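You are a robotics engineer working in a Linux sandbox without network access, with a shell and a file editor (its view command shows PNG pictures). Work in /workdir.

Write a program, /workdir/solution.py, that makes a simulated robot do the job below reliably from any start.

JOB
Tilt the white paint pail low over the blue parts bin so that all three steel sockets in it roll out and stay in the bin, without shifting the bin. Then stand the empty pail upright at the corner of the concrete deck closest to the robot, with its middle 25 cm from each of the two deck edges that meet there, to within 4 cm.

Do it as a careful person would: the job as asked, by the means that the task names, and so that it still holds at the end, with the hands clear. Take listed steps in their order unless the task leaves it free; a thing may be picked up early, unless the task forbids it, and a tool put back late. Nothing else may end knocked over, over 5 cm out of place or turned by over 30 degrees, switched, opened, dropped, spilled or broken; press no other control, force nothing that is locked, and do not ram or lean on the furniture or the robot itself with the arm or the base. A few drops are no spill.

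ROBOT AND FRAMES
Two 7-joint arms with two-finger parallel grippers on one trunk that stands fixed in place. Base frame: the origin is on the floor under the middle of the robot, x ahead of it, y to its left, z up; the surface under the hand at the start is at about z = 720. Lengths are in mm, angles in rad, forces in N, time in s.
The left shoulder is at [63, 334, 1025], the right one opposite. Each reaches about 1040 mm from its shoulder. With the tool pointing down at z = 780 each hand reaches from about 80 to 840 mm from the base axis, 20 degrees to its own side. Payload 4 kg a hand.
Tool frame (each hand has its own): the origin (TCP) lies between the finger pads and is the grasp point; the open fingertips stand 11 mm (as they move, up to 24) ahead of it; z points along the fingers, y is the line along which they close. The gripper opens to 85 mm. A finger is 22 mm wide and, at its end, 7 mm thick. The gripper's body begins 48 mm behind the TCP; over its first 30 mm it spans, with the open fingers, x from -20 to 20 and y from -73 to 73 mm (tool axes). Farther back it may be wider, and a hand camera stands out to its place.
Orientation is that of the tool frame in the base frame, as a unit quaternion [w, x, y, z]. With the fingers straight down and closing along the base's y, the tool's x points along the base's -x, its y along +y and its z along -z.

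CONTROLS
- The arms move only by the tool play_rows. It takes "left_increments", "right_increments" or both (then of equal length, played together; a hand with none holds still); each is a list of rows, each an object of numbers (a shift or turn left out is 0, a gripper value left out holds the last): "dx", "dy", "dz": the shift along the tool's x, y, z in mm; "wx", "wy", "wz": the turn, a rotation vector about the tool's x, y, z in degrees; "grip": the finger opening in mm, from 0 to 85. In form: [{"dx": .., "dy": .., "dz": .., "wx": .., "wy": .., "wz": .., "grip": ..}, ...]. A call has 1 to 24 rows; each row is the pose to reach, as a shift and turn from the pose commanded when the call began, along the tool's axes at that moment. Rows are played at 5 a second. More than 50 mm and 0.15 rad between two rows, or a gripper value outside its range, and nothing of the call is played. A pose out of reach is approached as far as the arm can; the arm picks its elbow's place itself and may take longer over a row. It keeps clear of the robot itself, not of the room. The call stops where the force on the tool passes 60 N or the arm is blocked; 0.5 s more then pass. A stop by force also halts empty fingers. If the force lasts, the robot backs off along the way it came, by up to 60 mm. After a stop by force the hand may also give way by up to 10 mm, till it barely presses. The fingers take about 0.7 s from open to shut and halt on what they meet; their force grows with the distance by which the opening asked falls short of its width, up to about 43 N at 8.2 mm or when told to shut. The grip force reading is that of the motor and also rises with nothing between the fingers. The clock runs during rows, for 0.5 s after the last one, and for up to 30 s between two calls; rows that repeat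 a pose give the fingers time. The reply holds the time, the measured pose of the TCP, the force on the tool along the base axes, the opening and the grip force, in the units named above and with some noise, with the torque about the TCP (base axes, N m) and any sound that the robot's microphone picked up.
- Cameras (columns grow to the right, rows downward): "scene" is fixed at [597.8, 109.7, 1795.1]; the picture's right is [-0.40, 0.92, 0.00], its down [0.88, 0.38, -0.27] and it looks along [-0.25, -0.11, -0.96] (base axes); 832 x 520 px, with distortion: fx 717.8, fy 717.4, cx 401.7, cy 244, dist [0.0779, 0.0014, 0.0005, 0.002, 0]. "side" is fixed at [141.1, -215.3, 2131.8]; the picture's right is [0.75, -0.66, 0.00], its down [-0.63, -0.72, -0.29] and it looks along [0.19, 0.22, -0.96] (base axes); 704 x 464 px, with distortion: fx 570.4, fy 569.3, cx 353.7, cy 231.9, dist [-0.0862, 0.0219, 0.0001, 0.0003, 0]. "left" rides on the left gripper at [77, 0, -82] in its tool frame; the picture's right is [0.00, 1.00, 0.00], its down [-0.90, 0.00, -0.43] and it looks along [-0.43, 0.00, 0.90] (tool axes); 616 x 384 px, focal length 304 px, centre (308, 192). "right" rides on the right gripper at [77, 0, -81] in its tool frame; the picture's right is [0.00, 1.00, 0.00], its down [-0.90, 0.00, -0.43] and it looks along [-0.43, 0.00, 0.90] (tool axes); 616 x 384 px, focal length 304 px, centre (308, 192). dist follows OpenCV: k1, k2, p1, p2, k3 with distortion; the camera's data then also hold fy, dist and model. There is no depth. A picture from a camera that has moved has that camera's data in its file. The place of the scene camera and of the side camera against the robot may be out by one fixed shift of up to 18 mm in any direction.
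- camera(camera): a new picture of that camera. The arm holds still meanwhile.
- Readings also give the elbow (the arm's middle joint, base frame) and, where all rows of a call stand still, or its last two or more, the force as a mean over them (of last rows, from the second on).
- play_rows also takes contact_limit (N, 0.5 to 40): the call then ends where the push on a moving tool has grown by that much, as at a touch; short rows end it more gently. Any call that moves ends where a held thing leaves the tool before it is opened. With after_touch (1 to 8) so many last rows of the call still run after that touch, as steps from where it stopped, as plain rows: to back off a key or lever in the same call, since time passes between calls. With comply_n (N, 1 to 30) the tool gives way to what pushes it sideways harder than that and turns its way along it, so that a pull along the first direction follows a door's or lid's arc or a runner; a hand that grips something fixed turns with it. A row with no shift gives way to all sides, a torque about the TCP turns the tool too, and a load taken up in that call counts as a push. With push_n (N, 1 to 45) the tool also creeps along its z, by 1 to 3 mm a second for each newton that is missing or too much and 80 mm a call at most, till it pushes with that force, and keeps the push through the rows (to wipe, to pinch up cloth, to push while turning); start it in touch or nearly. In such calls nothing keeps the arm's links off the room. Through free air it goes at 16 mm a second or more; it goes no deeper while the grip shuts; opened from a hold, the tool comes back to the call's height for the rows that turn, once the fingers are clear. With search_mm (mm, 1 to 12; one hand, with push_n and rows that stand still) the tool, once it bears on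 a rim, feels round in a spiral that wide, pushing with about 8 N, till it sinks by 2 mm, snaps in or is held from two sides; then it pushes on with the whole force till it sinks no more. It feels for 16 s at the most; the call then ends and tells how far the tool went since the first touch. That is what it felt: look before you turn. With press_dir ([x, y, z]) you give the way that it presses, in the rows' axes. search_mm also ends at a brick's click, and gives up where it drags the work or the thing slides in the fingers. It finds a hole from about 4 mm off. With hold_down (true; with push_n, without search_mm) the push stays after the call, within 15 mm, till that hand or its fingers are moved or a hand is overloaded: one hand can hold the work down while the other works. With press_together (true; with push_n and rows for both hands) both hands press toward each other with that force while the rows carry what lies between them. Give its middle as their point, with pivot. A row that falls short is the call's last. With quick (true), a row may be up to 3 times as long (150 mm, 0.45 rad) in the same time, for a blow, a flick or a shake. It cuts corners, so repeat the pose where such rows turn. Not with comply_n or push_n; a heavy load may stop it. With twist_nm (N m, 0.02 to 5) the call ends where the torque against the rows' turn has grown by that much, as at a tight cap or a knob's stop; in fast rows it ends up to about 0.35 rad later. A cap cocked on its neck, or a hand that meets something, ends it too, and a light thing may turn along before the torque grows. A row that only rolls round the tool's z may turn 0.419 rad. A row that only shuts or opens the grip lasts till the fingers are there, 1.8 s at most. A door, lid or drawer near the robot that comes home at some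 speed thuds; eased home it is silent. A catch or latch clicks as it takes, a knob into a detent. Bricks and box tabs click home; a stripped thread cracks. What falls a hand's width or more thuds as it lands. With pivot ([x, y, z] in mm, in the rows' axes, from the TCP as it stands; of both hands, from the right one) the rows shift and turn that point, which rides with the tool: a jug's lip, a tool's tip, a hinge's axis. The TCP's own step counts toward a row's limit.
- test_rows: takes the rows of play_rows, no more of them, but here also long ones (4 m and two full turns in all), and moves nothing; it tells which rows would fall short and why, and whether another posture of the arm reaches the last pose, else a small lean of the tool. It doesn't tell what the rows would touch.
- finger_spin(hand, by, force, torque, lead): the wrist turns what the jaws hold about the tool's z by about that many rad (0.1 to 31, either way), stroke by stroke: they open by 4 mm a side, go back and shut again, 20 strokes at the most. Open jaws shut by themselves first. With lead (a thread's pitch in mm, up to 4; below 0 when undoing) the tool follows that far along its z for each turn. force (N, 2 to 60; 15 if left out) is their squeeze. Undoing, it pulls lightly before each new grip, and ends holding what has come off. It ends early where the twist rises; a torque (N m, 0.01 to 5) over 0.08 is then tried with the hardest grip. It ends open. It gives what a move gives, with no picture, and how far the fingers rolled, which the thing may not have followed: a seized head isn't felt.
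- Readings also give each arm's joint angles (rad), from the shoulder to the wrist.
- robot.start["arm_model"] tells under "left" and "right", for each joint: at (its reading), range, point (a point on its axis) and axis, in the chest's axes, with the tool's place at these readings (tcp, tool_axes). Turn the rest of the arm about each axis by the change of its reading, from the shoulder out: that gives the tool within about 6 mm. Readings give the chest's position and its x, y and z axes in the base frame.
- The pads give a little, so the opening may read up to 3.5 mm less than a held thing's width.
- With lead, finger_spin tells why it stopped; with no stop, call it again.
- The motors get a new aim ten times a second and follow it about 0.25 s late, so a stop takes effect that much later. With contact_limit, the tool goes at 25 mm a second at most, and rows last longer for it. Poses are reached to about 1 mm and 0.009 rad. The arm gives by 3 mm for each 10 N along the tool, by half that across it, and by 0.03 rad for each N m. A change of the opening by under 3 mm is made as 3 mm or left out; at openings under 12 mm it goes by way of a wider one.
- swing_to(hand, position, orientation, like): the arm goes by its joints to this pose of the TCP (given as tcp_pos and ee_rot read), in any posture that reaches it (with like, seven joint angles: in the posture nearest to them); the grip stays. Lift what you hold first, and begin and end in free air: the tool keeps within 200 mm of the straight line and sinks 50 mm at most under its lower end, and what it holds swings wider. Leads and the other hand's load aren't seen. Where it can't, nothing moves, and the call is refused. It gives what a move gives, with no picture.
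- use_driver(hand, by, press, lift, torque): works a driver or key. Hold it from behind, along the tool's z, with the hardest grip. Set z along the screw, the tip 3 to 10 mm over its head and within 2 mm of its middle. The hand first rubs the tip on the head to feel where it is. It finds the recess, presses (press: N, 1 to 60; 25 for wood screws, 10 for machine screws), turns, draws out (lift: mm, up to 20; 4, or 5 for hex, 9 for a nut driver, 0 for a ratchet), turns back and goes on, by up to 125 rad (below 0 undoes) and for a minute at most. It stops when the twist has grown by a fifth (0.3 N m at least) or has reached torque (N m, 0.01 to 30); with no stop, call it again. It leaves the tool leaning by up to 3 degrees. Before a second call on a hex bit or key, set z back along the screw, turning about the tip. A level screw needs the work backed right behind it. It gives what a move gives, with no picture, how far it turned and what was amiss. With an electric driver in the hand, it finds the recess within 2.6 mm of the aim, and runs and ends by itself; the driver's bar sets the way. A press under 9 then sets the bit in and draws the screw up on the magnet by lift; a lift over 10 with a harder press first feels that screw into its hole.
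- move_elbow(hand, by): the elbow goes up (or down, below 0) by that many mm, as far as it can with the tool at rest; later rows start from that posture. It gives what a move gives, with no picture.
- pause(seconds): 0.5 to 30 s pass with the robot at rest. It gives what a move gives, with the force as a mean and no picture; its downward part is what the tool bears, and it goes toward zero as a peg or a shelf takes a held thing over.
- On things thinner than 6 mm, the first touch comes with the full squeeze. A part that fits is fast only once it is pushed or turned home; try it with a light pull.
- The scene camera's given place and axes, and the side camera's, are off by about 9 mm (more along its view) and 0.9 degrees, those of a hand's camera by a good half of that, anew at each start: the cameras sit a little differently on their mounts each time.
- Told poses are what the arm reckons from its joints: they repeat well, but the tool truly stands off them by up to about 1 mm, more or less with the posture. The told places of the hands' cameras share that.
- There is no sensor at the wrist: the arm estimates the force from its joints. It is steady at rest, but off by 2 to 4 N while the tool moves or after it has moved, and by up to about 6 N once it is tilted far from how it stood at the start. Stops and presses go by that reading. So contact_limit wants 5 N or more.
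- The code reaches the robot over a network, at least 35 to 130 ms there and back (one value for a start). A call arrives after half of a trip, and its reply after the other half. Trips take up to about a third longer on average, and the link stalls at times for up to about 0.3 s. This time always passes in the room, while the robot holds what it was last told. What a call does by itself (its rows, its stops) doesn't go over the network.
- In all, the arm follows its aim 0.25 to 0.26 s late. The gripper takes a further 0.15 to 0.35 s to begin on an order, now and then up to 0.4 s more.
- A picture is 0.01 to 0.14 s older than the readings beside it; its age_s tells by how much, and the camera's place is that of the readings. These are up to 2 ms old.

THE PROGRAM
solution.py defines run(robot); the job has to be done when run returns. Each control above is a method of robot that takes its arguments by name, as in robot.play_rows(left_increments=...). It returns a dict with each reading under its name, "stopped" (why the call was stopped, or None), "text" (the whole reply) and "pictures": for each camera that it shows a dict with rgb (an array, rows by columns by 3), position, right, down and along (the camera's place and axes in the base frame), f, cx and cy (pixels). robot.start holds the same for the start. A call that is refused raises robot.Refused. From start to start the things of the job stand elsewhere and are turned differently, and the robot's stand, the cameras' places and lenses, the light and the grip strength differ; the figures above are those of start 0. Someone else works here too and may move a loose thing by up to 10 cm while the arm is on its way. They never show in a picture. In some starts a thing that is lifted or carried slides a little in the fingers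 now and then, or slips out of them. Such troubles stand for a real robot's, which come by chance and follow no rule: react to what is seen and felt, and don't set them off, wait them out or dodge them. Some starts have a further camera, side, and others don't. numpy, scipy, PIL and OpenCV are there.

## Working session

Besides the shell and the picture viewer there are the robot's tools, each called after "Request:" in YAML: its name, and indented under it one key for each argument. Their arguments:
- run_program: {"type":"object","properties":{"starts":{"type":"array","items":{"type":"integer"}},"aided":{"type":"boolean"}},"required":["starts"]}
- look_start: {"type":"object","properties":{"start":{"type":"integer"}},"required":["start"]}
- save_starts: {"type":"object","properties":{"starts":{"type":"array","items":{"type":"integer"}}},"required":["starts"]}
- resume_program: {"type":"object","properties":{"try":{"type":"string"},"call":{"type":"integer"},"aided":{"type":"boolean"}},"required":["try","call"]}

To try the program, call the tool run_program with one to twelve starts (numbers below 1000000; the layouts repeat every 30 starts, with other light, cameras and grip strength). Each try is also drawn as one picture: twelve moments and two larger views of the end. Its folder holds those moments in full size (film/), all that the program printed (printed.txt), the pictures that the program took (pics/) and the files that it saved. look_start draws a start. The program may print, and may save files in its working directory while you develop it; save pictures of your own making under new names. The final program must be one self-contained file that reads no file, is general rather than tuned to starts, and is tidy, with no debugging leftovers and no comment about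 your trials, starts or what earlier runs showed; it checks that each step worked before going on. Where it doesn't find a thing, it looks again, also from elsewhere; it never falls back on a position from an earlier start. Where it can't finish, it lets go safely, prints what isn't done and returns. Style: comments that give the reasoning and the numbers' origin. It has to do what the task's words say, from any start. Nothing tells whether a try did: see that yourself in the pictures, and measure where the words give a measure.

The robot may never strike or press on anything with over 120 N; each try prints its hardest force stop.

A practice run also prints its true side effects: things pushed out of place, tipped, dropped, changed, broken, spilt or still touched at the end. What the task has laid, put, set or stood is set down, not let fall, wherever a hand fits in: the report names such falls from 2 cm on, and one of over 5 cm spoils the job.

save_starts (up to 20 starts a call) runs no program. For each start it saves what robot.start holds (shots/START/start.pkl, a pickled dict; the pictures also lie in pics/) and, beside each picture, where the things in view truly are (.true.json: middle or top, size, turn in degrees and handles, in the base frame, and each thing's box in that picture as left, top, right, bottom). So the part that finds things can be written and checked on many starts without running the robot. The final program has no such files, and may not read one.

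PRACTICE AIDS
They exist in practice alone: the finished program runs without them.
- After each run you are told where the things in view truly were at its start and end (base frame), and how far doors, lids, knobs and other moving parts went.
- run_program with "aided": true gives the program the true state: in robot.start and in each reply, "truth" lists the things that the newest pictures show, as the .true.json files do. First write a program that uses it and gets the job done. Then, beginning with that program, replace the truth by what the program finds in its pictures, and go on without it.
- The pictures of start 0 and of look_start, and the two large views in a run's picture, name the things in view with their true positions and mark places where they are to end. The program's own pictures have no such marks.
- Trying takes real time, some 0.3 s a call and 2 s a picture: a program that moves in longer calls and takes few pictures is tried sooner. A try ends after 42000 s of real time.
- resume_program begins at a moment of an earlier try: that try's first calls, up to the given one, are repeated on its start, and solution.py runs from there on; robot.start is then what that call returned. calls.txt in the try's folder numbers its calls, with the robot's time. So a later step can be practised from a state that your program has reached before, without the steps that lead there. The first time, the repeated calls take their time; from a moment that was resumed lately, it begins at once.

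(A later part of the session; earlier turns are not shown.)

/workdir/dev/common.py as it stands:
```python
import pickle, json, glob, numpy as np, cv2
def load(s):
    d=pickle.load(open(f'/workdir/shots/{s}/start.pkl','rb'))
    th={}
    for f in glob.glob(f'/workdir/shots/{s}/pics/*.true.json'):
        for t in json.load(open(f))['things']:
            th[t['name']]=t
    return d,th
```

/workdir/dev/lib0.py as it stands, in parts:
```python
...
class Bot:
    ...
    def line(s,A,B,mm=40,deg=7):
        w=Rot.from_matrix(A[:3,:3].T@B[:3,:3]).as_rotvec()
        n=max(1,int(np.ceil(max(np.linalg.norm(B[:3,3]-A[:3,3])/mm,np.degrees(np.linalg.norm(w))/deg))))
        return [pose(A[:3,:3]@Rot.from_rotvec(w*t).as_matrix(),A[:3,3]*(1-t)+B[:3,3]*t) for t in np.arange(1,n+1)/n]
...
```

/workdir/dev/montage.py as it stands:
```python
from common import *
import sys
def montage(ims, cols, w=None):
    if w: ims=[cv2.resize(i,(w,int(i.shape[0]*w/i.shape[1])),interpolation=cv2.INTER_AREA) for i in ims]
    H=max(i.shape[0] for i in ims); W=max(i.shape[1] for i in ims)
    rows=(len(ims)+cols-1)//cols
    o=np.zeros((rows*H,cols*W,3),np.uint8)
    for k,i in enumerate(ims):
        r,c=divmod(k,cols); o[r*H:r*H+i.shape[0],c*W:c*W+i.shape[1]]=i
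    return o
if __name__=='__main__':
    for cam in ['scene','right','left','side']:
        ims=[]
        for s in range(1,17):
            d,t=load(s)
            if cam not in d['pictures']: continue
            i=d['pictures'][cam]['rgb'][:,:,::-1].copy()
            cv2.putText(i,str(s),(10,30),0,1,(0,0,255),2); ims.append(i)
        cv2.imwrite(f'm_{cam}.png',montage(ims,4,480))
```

```bash
cd /workdir/runs/004_start0; ls . pics film; grep -v "^      \(parts bin\|1[47] mm\)" printed.txt | sed -n '22,140p' | cut -c1-420
```

```text
.:
10_scene.pkl
12_scene.pkl
14_scene.pkl
16_scene.pkl
18_scene.pkl
20_scene.pkl
8_scene.pkl
A-30_right.pkl
A-60_right.pkl
A-75_right.pkl
B30_right.pkl
B60_right.pkl
B75_right.pkl
binside_left.pkl
bintop_left.pkl
calls.txt
closed_right.pkl
film
film.png
lift_right.pkl
pailside_right.pkl
pailtop_right.pkl
pics
pre_right.pkl
printed.txt
solution.py

film:
00_0s.png
01_5s.png
02_18s.png
03_24s.png
04_32s.png
05_36s.png
06_45s.png
07_47s.png
08_55s.png
09_61s.png
10_68s.png
11_68s.png

pics:
000_left.json
000_left.png
000_right.json
000_right.png
000_scene.json
000_scene.png
000_side.json
000_side.png
002_left.json
002_left.png
005_left.json
005_left.png
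008_right.json
008_right.png
012_right.json
012_right.png
017_right.json
017_right.png
020_right.json
020_right.png
024_right.json
024_right.png
029_scene.json
029_scene.png
030_right.json
030_right.png
033_scene.json
033_scene.png
034_right.json
034_right.png
037_scene.json
037_scene.png
038_right.json
038_right.png
043_scene.json
043_scene.png
044_right.json
044_right.png
047_scene.json
047_scene.png
048_right.json
048_right.png
051_scene.json
051_scene.png
052_right.json
052_right.png
060_scene.json
060_scene.png
{'stopped': None, 'text': 'right hand would fall short: row 3 (row 3: joint 6 at its end (1 is at the shoulder); short by 322.0 mm and 0.0 rad; no clear posture reaches the last pose from here)', 'right hand would fall short': 'row 3 (row 3: joint 6 at its end (1 is at the shoulder); short by 322.0 mm and 0.0 rad; no clear posture reaches the last pose from here)', 'truth': [{'name': 'paint pail', 'centre': [430.0, -
pre t 18.3 p [382.0, -136.4, 969.5] F [0.6, 1.9, 0.2] M [-0.12, -0.17, 0.01] w 35.7 0.0 q [-0.271, 0.478, -1.157, 1.819, 0.485, 1.161, 1.375] el [239.0, -388.9, 1401.2]
      paint pail [430.0, -80.0, 815.0] -90.0 0 None None
      19 mm socket [455.0, -80.0, 740.0] -90.0 0 None None
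      pail handle [474.0, -30.0, 907.0] None None -0.0 [0.75, -0.66, 0.0]
at t 20.3 p [380.4, -134.8, 889.6] F [1.4, 2.2, 2.1] M [-0.19, 0.18, 0.21] w 35.7 0.0 q [-0.168, 0.593, -1.028, 1.948, 0.614, 0.958, 1.264] el [286.0, -377.0, 1377.1]
      paint pail [430.0, -80.0, 815.0] -90.0 0 None None
      19 mm socket [455.0, -80.0, 740.0] -90.0 0 None None
      pail handle [474.0, -30.0, 907.0] None None -0.0 [0.75, -0.66, 0.0]
closed t 22.7 p [380.5, -134.4, 890.1] F [0.4, 3.2, -0.4] M [0.06, -0.11, 0.31] w 2.7 38.3 q [-0.176, 0.586, -1.033, 1.96, 0.618, 0.942, 1.267] el [283.0, -378.9, 1378.1]
      paint pail [433.0, -80.0, 815.0] -92.0 0 None None
      19 mm socket [458.0, -80.0, 740.0] -92.0 0 None None
      pail handle [479.0, -31.0, 907.0] None None -0.0 [0.73, -0.69, 0.0]
 t 22.7 p [380.5, -134.4, 890.1] F [0.4, 3.2, -0.4] M [0.06, -0.11, 0.31] w 2.7 38.3 q [-0.176, 0.586, -1.033, 1.96, 0.618, 0.942, 1.267] el [283.0, -378.9, 1378.1]
      paint pail [433.0, -80.0, 815.0] -92.0 0 None None
      19 mm socket [458.0, -80.0, 740.0] -92.0 0 None None
      pail handle [479.0, -31.0, 907.0] None None -0.0 [0.73, -0.69, 0.0]
time: 25.9
left_tcp_pos: [379.3, 452.0, 1099.7]
left_ee_rot: [0.001, 0.004, 1.0, -0.002]
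left_wrist_force: [0.2, -0.4, -0.5]
left_mean force: [0.17, -0.4, -0.48]
left_torque: [0.13, 0.14, -0.11]
left_gripper_width: 85.3
left_finger_force: 0.0
left_joint angles: [-1.389, 0.635, -1.801, 1.588, 0.62, 1.689, 2.77]
left_elbow: [90.8, 573.2, 1367.0]
right_tcp_pos: [381.6, -136.8, 915.0]
right_ee_rot: [-0.006, 0.352, 0.936, -0.007]
right_wrist_force: [-1.8, 3.4, -4.6]
right_mean force: [-1.75, 3.38, -4.62]
right_torque: [-0.49, 0.11, 0.08]
right_gripper_width: 2.7
right_finger_force: 38.0
right_joint angles: [-0.192, 0.562, -1.065, 1.897, 0.564, 1.042, 1.307]
right_elbow: [274.1, -380.0, 1383.9]
chest position: [-0.0, -0.0, 1024.7]
chest axes: [[1.0, 0.0, -0.0001], [0.0, 1.0, 0.0], [0.0001, 0.0, 1.0]]
lift t 25.9 p [381.6, -136.8, 915.0] F [-1.8, 3.4, -4.6] M [-0.49, 0.11, 0.08] w 2.7 38.0 q [-0.192, 0.562, -1.065, 1.897, 0.564, 1.042, 1.307] el [274.1, -380.0, 1383.9]
      paint pail [433.0, -85.0, 837.0] -93.0 3 None None
      19 mm socket [455.0, -89.0, 761.0] -92.0 3 None None
      pail handle [482.0, -34.0, 925.0] None None -0.0 [0.72, -0.69, 0.0]
30 t 31.8 p [381.8, -135.1, 990.3] F [0.8, 1.9, -2.6] M [-0.1, 0.25, 0.11] w 2.7 38.1 q [0.161, 0.77, -0.93, 1.342, 0.494, 1.836, 1.339] el [347.0, -292.1, 1331.0]
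      paint pail [402.0, -119.0, 886.0] -87.0 32 None None
      19 mm socket [417.0, -119.0, 793.0] -89.0 32 None None
      pail handle [472.0, -41.0, 930.0] None None -0.0 [0.73, -0.68, 0.03]
30 t 31.8 p [381.8, -135.1, 990.3] F [0.8, 1.9, -2.6] M [-0.1, 0.25, 0.11] w 2.7 38.1 q [0.161, 0.77, -0.93, 1.342, 0.494, 1.836, 1.339] el [347.0, -292.1, 1331.0]
      paint pail [402.0, -119.0, 886.0] -87.0 32 None None
      19 mm socket [417.0, -119.0, 793.0] -89.0 32 None None
      pail handle [472.0, -41.0, 930.0] None None -0.0 [0.73, -0.68, 0.03]
60 t 36.3 p [381.4, -135.5, 989.8] F [-1.0, 1.8, -3.8] M [0.06, -0.12, 0.3] w 2.7 38.1 q [0.808, 0.86, 0.316, 1.107, 0.049, 2.047, 1.937] el [285.0, -101.9, 1297.8]
      paint pail [378.0, -148.0, 884.0] -79.0 52 None None
      19 mm socket [372.0, -174.0, 792.0] -74.0 53 None None
      pail handle [454.0, -64.0, 888.0] None None -0.0 [0.74, -0.67, 0.04]
60 t 36.3 p [381.4, -135.5, 989.8] F [-1.0, 1.8, -3.8] M [0.06, -0.12, 0.3] w 2.7 38.1 q [0.808, 0.86, 0.316, 1.107, 0.049, 2.047, 1.937] el [285.0, -101.9, 1297.8]
      paint pail [378.0, -148.0, 884.0] -79.0 52 None None
      19 mm socket [372.0, -174.0, 792.0] -74.0 53 None None
      pail handle [454.0, -64.0, 888.0] None None -0.0 [0.74, -0.67, 0.04]
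75 t 39.1 p [381.3, -135.5, 990.9] F [-0.9, 3.3, -2.7] M [0.09, -0.22, 0.36] w 2.7 37.9 q [0.824, 0.862, 0.349, 1.108, 0.037, 2.049, 1.957] el [282.1, -99.0, 1297.0]
      paint pail [377.0, -148.0, 885.0] -79.0 52 None None
      19 mm socket [372.0, -174.0, 793.0] -74.0 53 None None
      pail handle [454.0, -64.0, 889.0] None None -0.0 [0.74, -0.67, 0.04]
75 t 39.1 p [381.3, -135.5, 990.9] F [-0.9, 3.3, -2.7] M [0.09, -0.22, 0.36] w 2.7 37.9 q [0.824, 0.862, 0.349, 1.108, 0.037, 2.049, 1.957] el [282.1, -99.0, 1297.0]
      paint pail [377.0, -148.0, 885.0] -79.0 52 None None
      19 mm socket [372.0, -174.0, 793.0] -74.0 53 None None
      pail handle [454.0, -64.0, 889.0] None None -0.0 [0.74, -0.67, 0.04]
-30 t 46.9 p [380.7, -135.8, 989.4] F [2.7, 1.7, -2.4] M [-0.45, 0.48, 0.29] w 2.7 38.3 q [0.443, 0.421, 0.337, 1.67, -0.515, 1.466, 2.477] el [219.1, -261.1, 1408.0]
      paint pail [404.0, -58.0, 920.0] -96.0 29 None None
      19 mm socket [420.0, -57.0, 827.0] -65.0 29 None None
      pail handle [485.0, -37.0, 997.0] None None -0.0 [0.62, -0.61, -0.49]
-30 t 46.9 p [380.7, -135.8, 989.4] F [2.7, 1.7, -2.4] M [-0.45, 0.48, 0.29] w 2.7 38.3 q [0.443, 0.421, 0.337, 1.67, -0.515, 1.466, 2.477] el [219.1, -261.1, 1408.0]
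      paint pail [404.0, -58.0, 920.0] -96.0 29 None None
      19 mm socket [420.0, -57.0, 827.0] -65.0 29 None None
      pail handle [485.0, -37.0, 997.0] None None -0.0 [0.62, -0.61, -0.49]
-60 t 51.3 p [381.9, -135.9, 990.6] F [0.5, 2.8, -4.2] M [-0.47, -0.07, 0.38] w 3.1 38.8 q [0.141, 0.724, 0.182, 1.524, -0.703, 1.819, 2.648] el [336.9, -296.0, 1339.0]
      paint pail [382.0, -38.0, 947.0] -108.0 60 None None
      19 mm socket [362.0, -5.0, 861.0] -78.0 60 None None
      pail handle [488.0, -38.0, 990.0] None None -0.0 [0.35, -0.37, -0.86]
-60 t 51.3 p [381.9, -135.9, 990.6] F [0.5, 2.8, -4.2] M [-0.47, -0.07, 0.38] w 3.1 38.8 q [0.141, 0.724, 0.182, 1.524, -0.703, 1.819, 2.648] el [336.9, -296.0, 1339.0]
      paint pail [382.0, -38.0, 947.0] -108.0 60 None None
      19 mm socket [362.0, -5.0, 861.0] -78.0 60 None None
      pail handle [487.0, -38.0, 990.0] None None -0.0 [0.35, -0.37, -0.86]
-75 t 54.8 p [381.8, -135.9, 989.5] F [-2.5, 3.0, -4.9] M [-0.36, -0.12, 0.08] w 3.1 38.5 q [-0.014, 0.883, -0.016, 1.471, -0.724, 1.906, 2.623] el [384.9, -340.2, 1292.0]
      paint pail [376.0, -32.0, 964.0] -118.0 75 None None
      19 mm socket [339.0, 14.0, 890.0] -96.0 75 None None
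      pail handle [487.0, -38.0, 984.0] None None -0.0 [0.17, -0.22, -0.96]
-75 t 54.8 p [381.8, -135.9, 989.5] F [-2.5, 3.0, -4.9] M [-0.36, -0.12, 0.08] w 3.1 38.5 q [-0.014, 0.883, -0.016, 1.471, -0.724, 1.906, 2.623] el [384.9, -340.2, 1292.0]
      paint pail [376.0, -32.0, 964.0] -118.0 75 None None
      19 mm socket [339.0, 14.0, 890.0] -96.0 75 None None
      pail handle [487.0, -38.0, 984.0] None None -0.0 [0.17, -0.22, -0.96]
STOP stopped in row 9 (right hand): the force on the tool changed by as much as was asked; the commanded pose now lies on the row's line, as far along as the tool got
time: 63.9
left_tcp_pos: [379.3, 452.1, 1099.7]
left_ee_rot: [0.001, 0.004, 1.0, -0.002]
left_wrist_force: [0.8, 0.3, -0.6]
left_torque: [-0.01, 0.25, -0.24]
left_gripper_width: 85.3
left_finger_force: 0.0
left_joint angles: [-1.389, 0.635, -1.801, 1.588, 0.62, 1.689, 2.77]
left_elbow: [90.8, 573.2, 1367.0]
right_tcp_pos: [382.3, -135.6, 892.3]
right_ee_rot: [0.003, 0.351, 0.936, 0.005]
right_wrist_force: [0.3, 1.3, -1.3]
right_torque: [-0.12, 0.11, 0.07]
right_gripper_width: 2.7
right_finger_force: 37.9
right_joint angles: [0.543, 0.353, 0.007, 1.983, -0.007, 0.792, 1.892]
right_elbow: [187.0, -259.0, 1419.9]
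right joints allow a turn about the tool's z of: [6.109, -2.443]
chest position: [-0.1, -0.0, 1024.7]
chest axes: [[1.0, 0.0, 0.0], [0.0, 1.0, 0.0], [0.0, 0.0, 1.0]]
stopped in row 9 (right hand): the force on the tool changed by as much as was asked; the commanded pose now lies on the row's line, as far along as the tool got
end t 67.4 p [381.2, -135.8, 990.3] F [0.9, 1.9, -3.4] M [-0.13, 0.07, -0.04] w 34.7 0.1 q [0.538, 0.22, -0.007, 1.798, 0.007, 1.124, 1.878] el [141.9, -287.9, 1434.9]
      paint pail [434.0, -83.0, 815.0] -94.0 0 None None
      19 mm socket [485.0, -110.0, 740.0] -63.0 0 None None
      pail handle [481.0, -36.0, 907.0] None None -0.0 [0.71, -0.71, 0.0]
```

View /workdir/runs/004_start0/film.png

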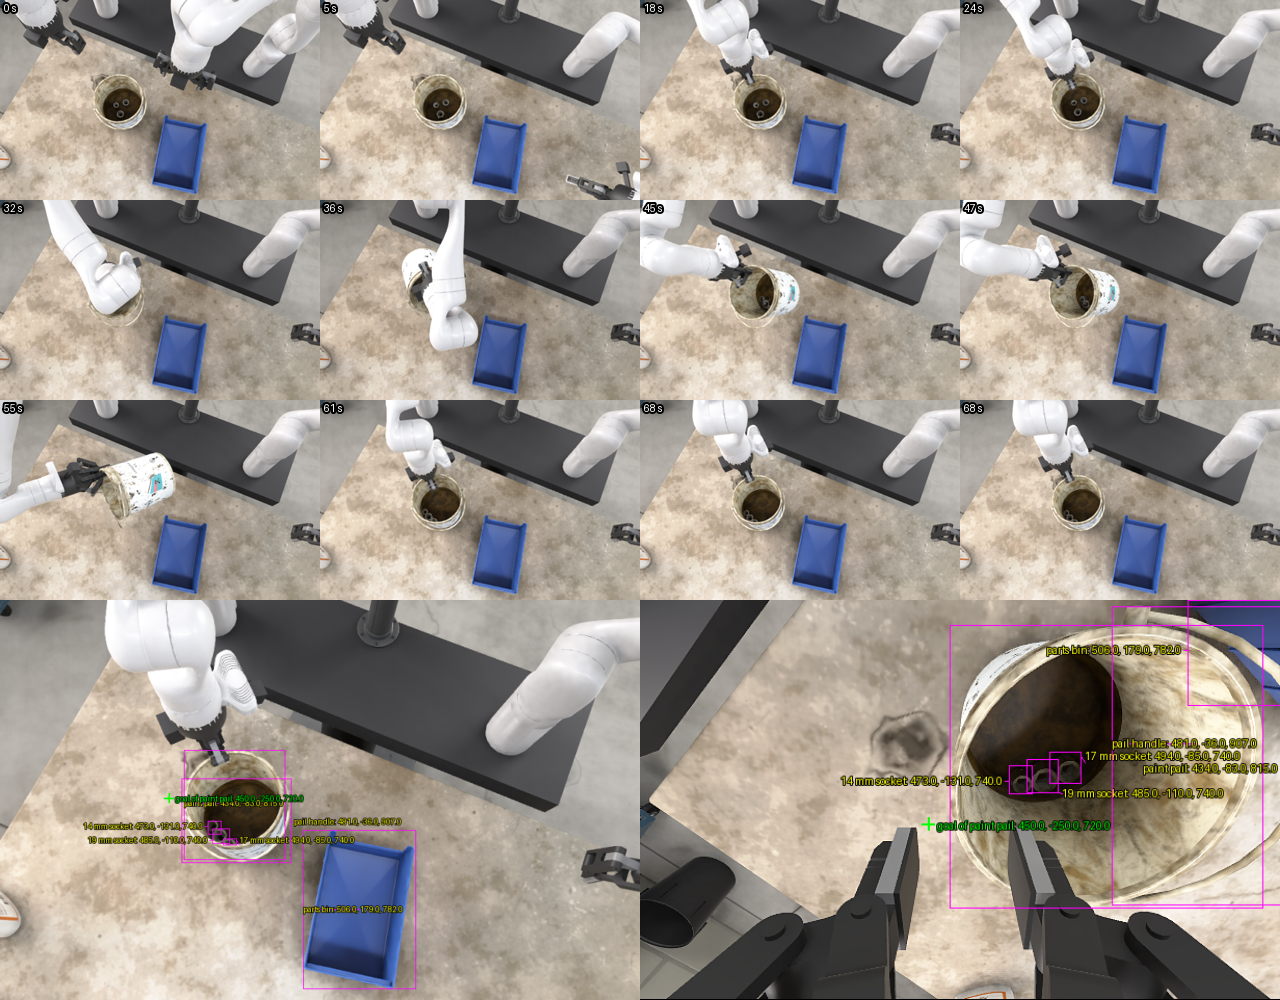

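```bash
cd /workdir/dev; python3 -c "
from montage import *
ims=[]
for n in ['bintop_left','binside_left','pailtop_right','pailside_right','pre_right','closed_right','lift_right','A-75_right','B60_right']:
    d=pickle.load(open(f'../runs/004_start0/{n}.pkl','rb'))
    p=list(d['pictures'].values())[0]
    i=p['rgb'][:,:,::-1].copy();cv2.putText(i,n,(10,30),0,0.7,(0,0,255),2); ims.append(i)
cv2.imwrite('m.png',montage(ims,3))
"; cat ../runs/004_start0/calls.txt | head -20 | cut -c1-200
```

```text
1 1.8 s play_rows
2 2.0 s camera
3 5.1 s play_rows
4 5.2 s camera
5 8.1 s play_rows
6 9.9 s play_rows
7 10.0 s camera
8 12.7 s play_rows
9 13.9 s play_rows
10 14.1 s camera
11 15.3 s play_rows
12 15.4 s test_rows
13 18.3 s play_rows
14 18.4 s camera
15 20.3 s play_rows
16 22.7 s play_rows
17 22.9 s camera
18 24.3 s play_rows
19 25.9 s pause
20 26.1 s camera
```

View /workdir/dev/m.png

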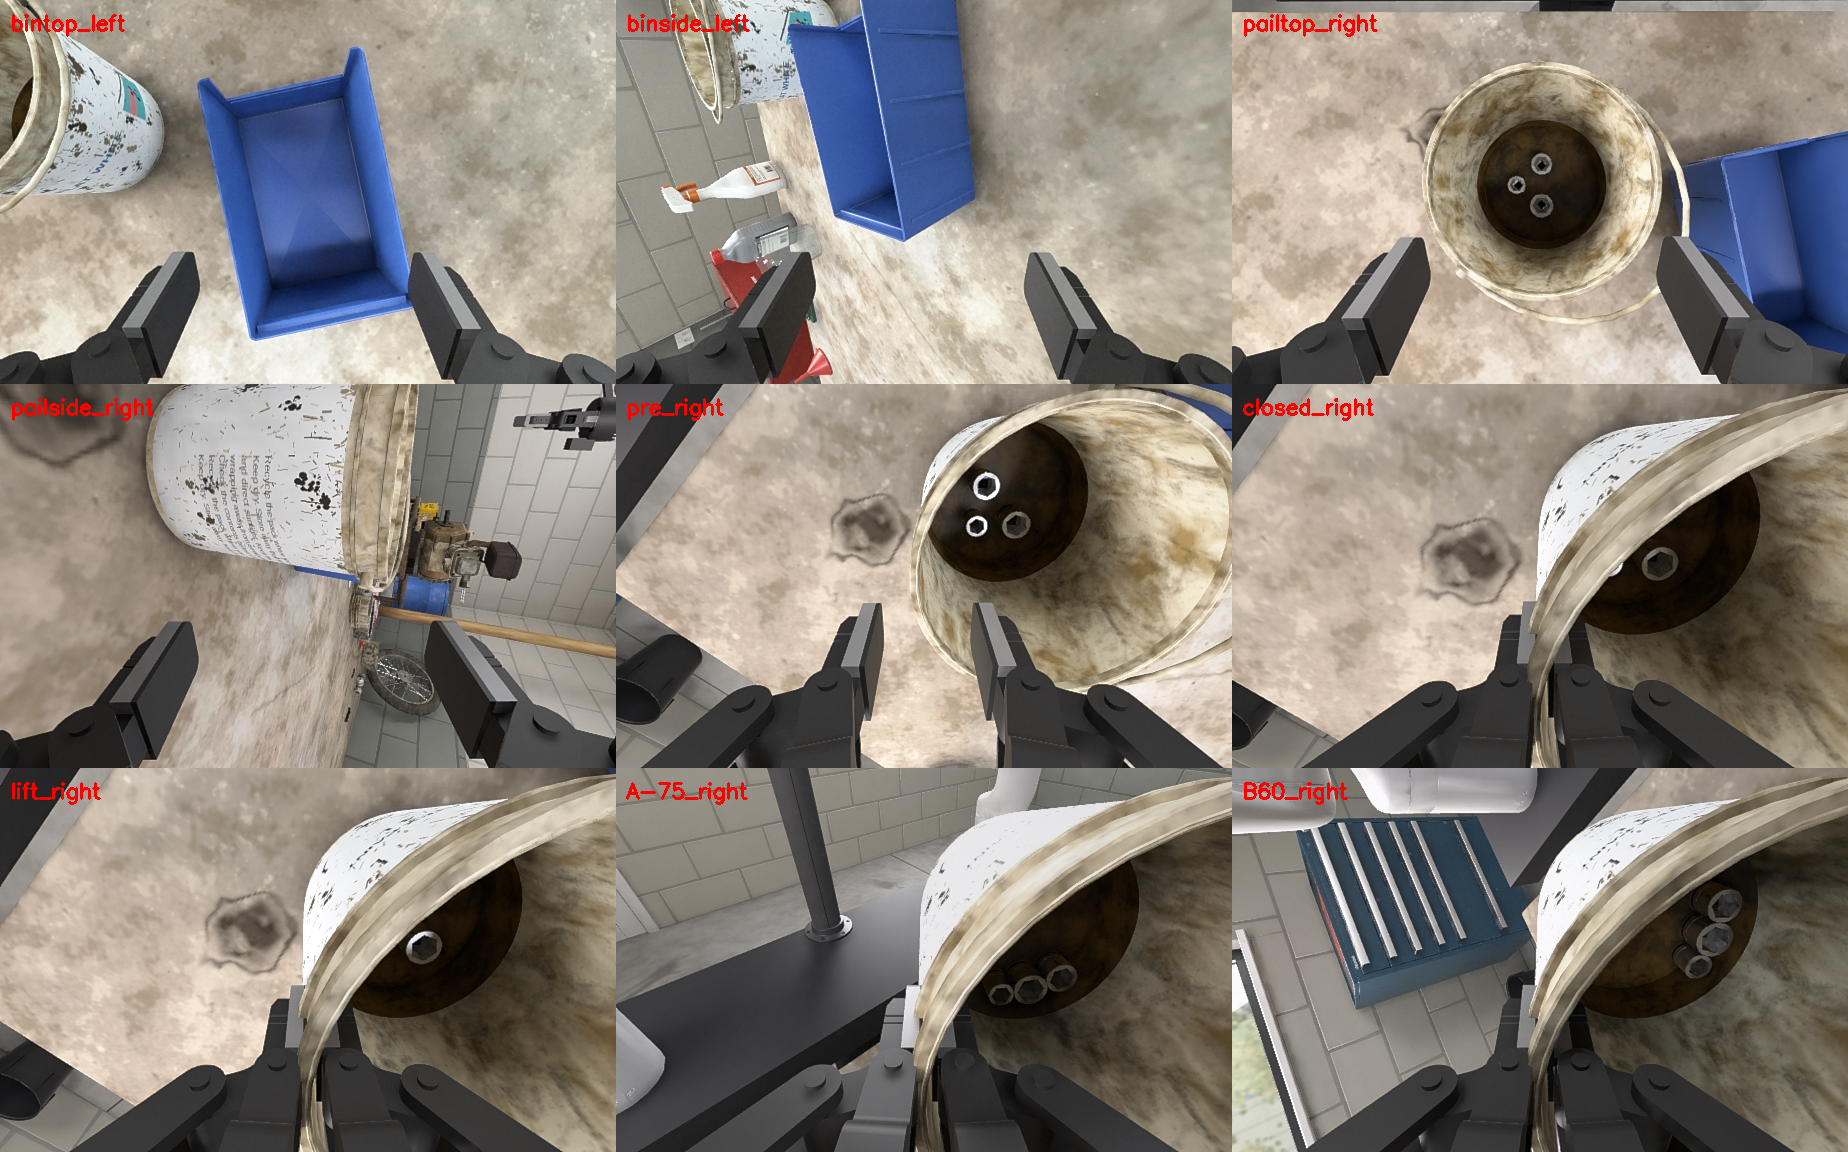

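```bash
cd /workdir/dev; cat > geo.py <<'E'
from montage import *
def axes(p): return np.array([p['right'],p['down'],p['along']],float)
def K(p): return np.array([[p['f'],0,p['cx']],[0,p.get('fy',p['f']),p['cy']],[0,0,1.]])
def proj(p,X):
    c=(np.atleast_2d(X)-p['position'])@axes(p).T
    return cv2.projectPoints(c,np.zeros(3),np.zeros(3),K(p),np.array(p.get('dist',[0]*5),float))[0][:,0]
def back(p,uv,z):
    n=cv2.undistortPoints(np.array(uv,float).reshape(-1,1,2),K(p),np.array(p.get('dist',[0]*5),float))[:,0]
    d=np.c_[n,np.ones(len(n))]@axes(p)
    return p['position']+d*((z-p['position'][2])/d[:,2])[:,None]
def ortho(p,z,x0,x1,y0,y1,s):
    xs=np.arange(x1,x0,-s);ys=np.arange(y1,y0,-s)
    X,Y=np.meshgrid(xs,ys,indexing='ij')
    uv=proj(p,np.c_[X.ravel(),Y.ravel(),np.full(X.size,z)]).astype(np.float32).reshape(*X.shape,2)
    return cv2.remap(p['rgb'],uv[...,0],uv[...,1],cv2.INTER_LINEAR)
def pk(f):
    d=pickle.load(open(f,'rb'));return d,list(d['pictures'].values())[0]
E
python3 -c "
from geo import *
ims=[]
for s,cam in [(7,'scene'),(0,'side')]:
    d,t=load(s);p=d['pictures'][cam]
    o=ortho(p,735,-500,1200,-800,1000,2)[:,:,::-1].copy()
    for x in range(-400,1200,200):
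        cv2.line(o,(0,(1200-x)//2),(900,(1200-x)//2),(0,255,0),1);cv2.putText(o,str(x),(0,(1200-x)//2),0,.5,(0,0,255),1)
    for y in range(-600,1000,200):
        cv2.line(o,((1000-y)//2,0),((1000-y)//2,900),(0,255,0),1);cv2.putText(o,str(y),((1000-y)//2,15),0,.5,(0,0,255),1)
    ims.append(o)
cv2.imwrite('m.png',montage(ims,2))
ims=[]
a=np.linspace(0,2*np.pi,60)
for n in ['pailtop_right','pailside_right','bintop_left','binside_left']:
    d,p=pk(f'../runs/004_start0/{n}.pkl')
    i=cv2.resize(p['rgb'][:,:,::-1],None,fx=1.5,fy=1.5,interpolation=cv2.INTER_CUBIC)
    def dr(X,c):
        for u in proj(p,X): cv2.circle(i,tuple(int(round(v)) for v in (u+.5)*1.5-.5),1,c,-1)
    if 'pail' in n:
        for r,z,c in [(78,910,(0,0,255)),(72,910,(0,255,0)),(68,720,(255,0,0)),(66,745,(255,0,255))]:
            dr(np.c_[430+r*np.cos(a),-80+r*np.sin(a),a*0+z],c)
    else:
        y=np.radians(-78);ex=np.array([np.cos(y),np.sin(y),0]);ey=np.array([-np.sin(y),np.cos(y),0])
        for z,c in [(720,(0,0,255)),(845,(0,255,0)),(785,(0,255,255))]:
            C=[np.array([506,179,z])+ex*75*u+ey*117.5*v for u,v in [(1,1),(-1,1),(-1,-1),(1,-1),(1,1)]]
            for k in range(4):
                if z!=785 or k==2: dr(np.linspace(C[k],C[k+1],20),c)
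    ims.append(i)
cv2.imwrite('m2.png',montage(ims,2))
"
```

```text
(no output)
```

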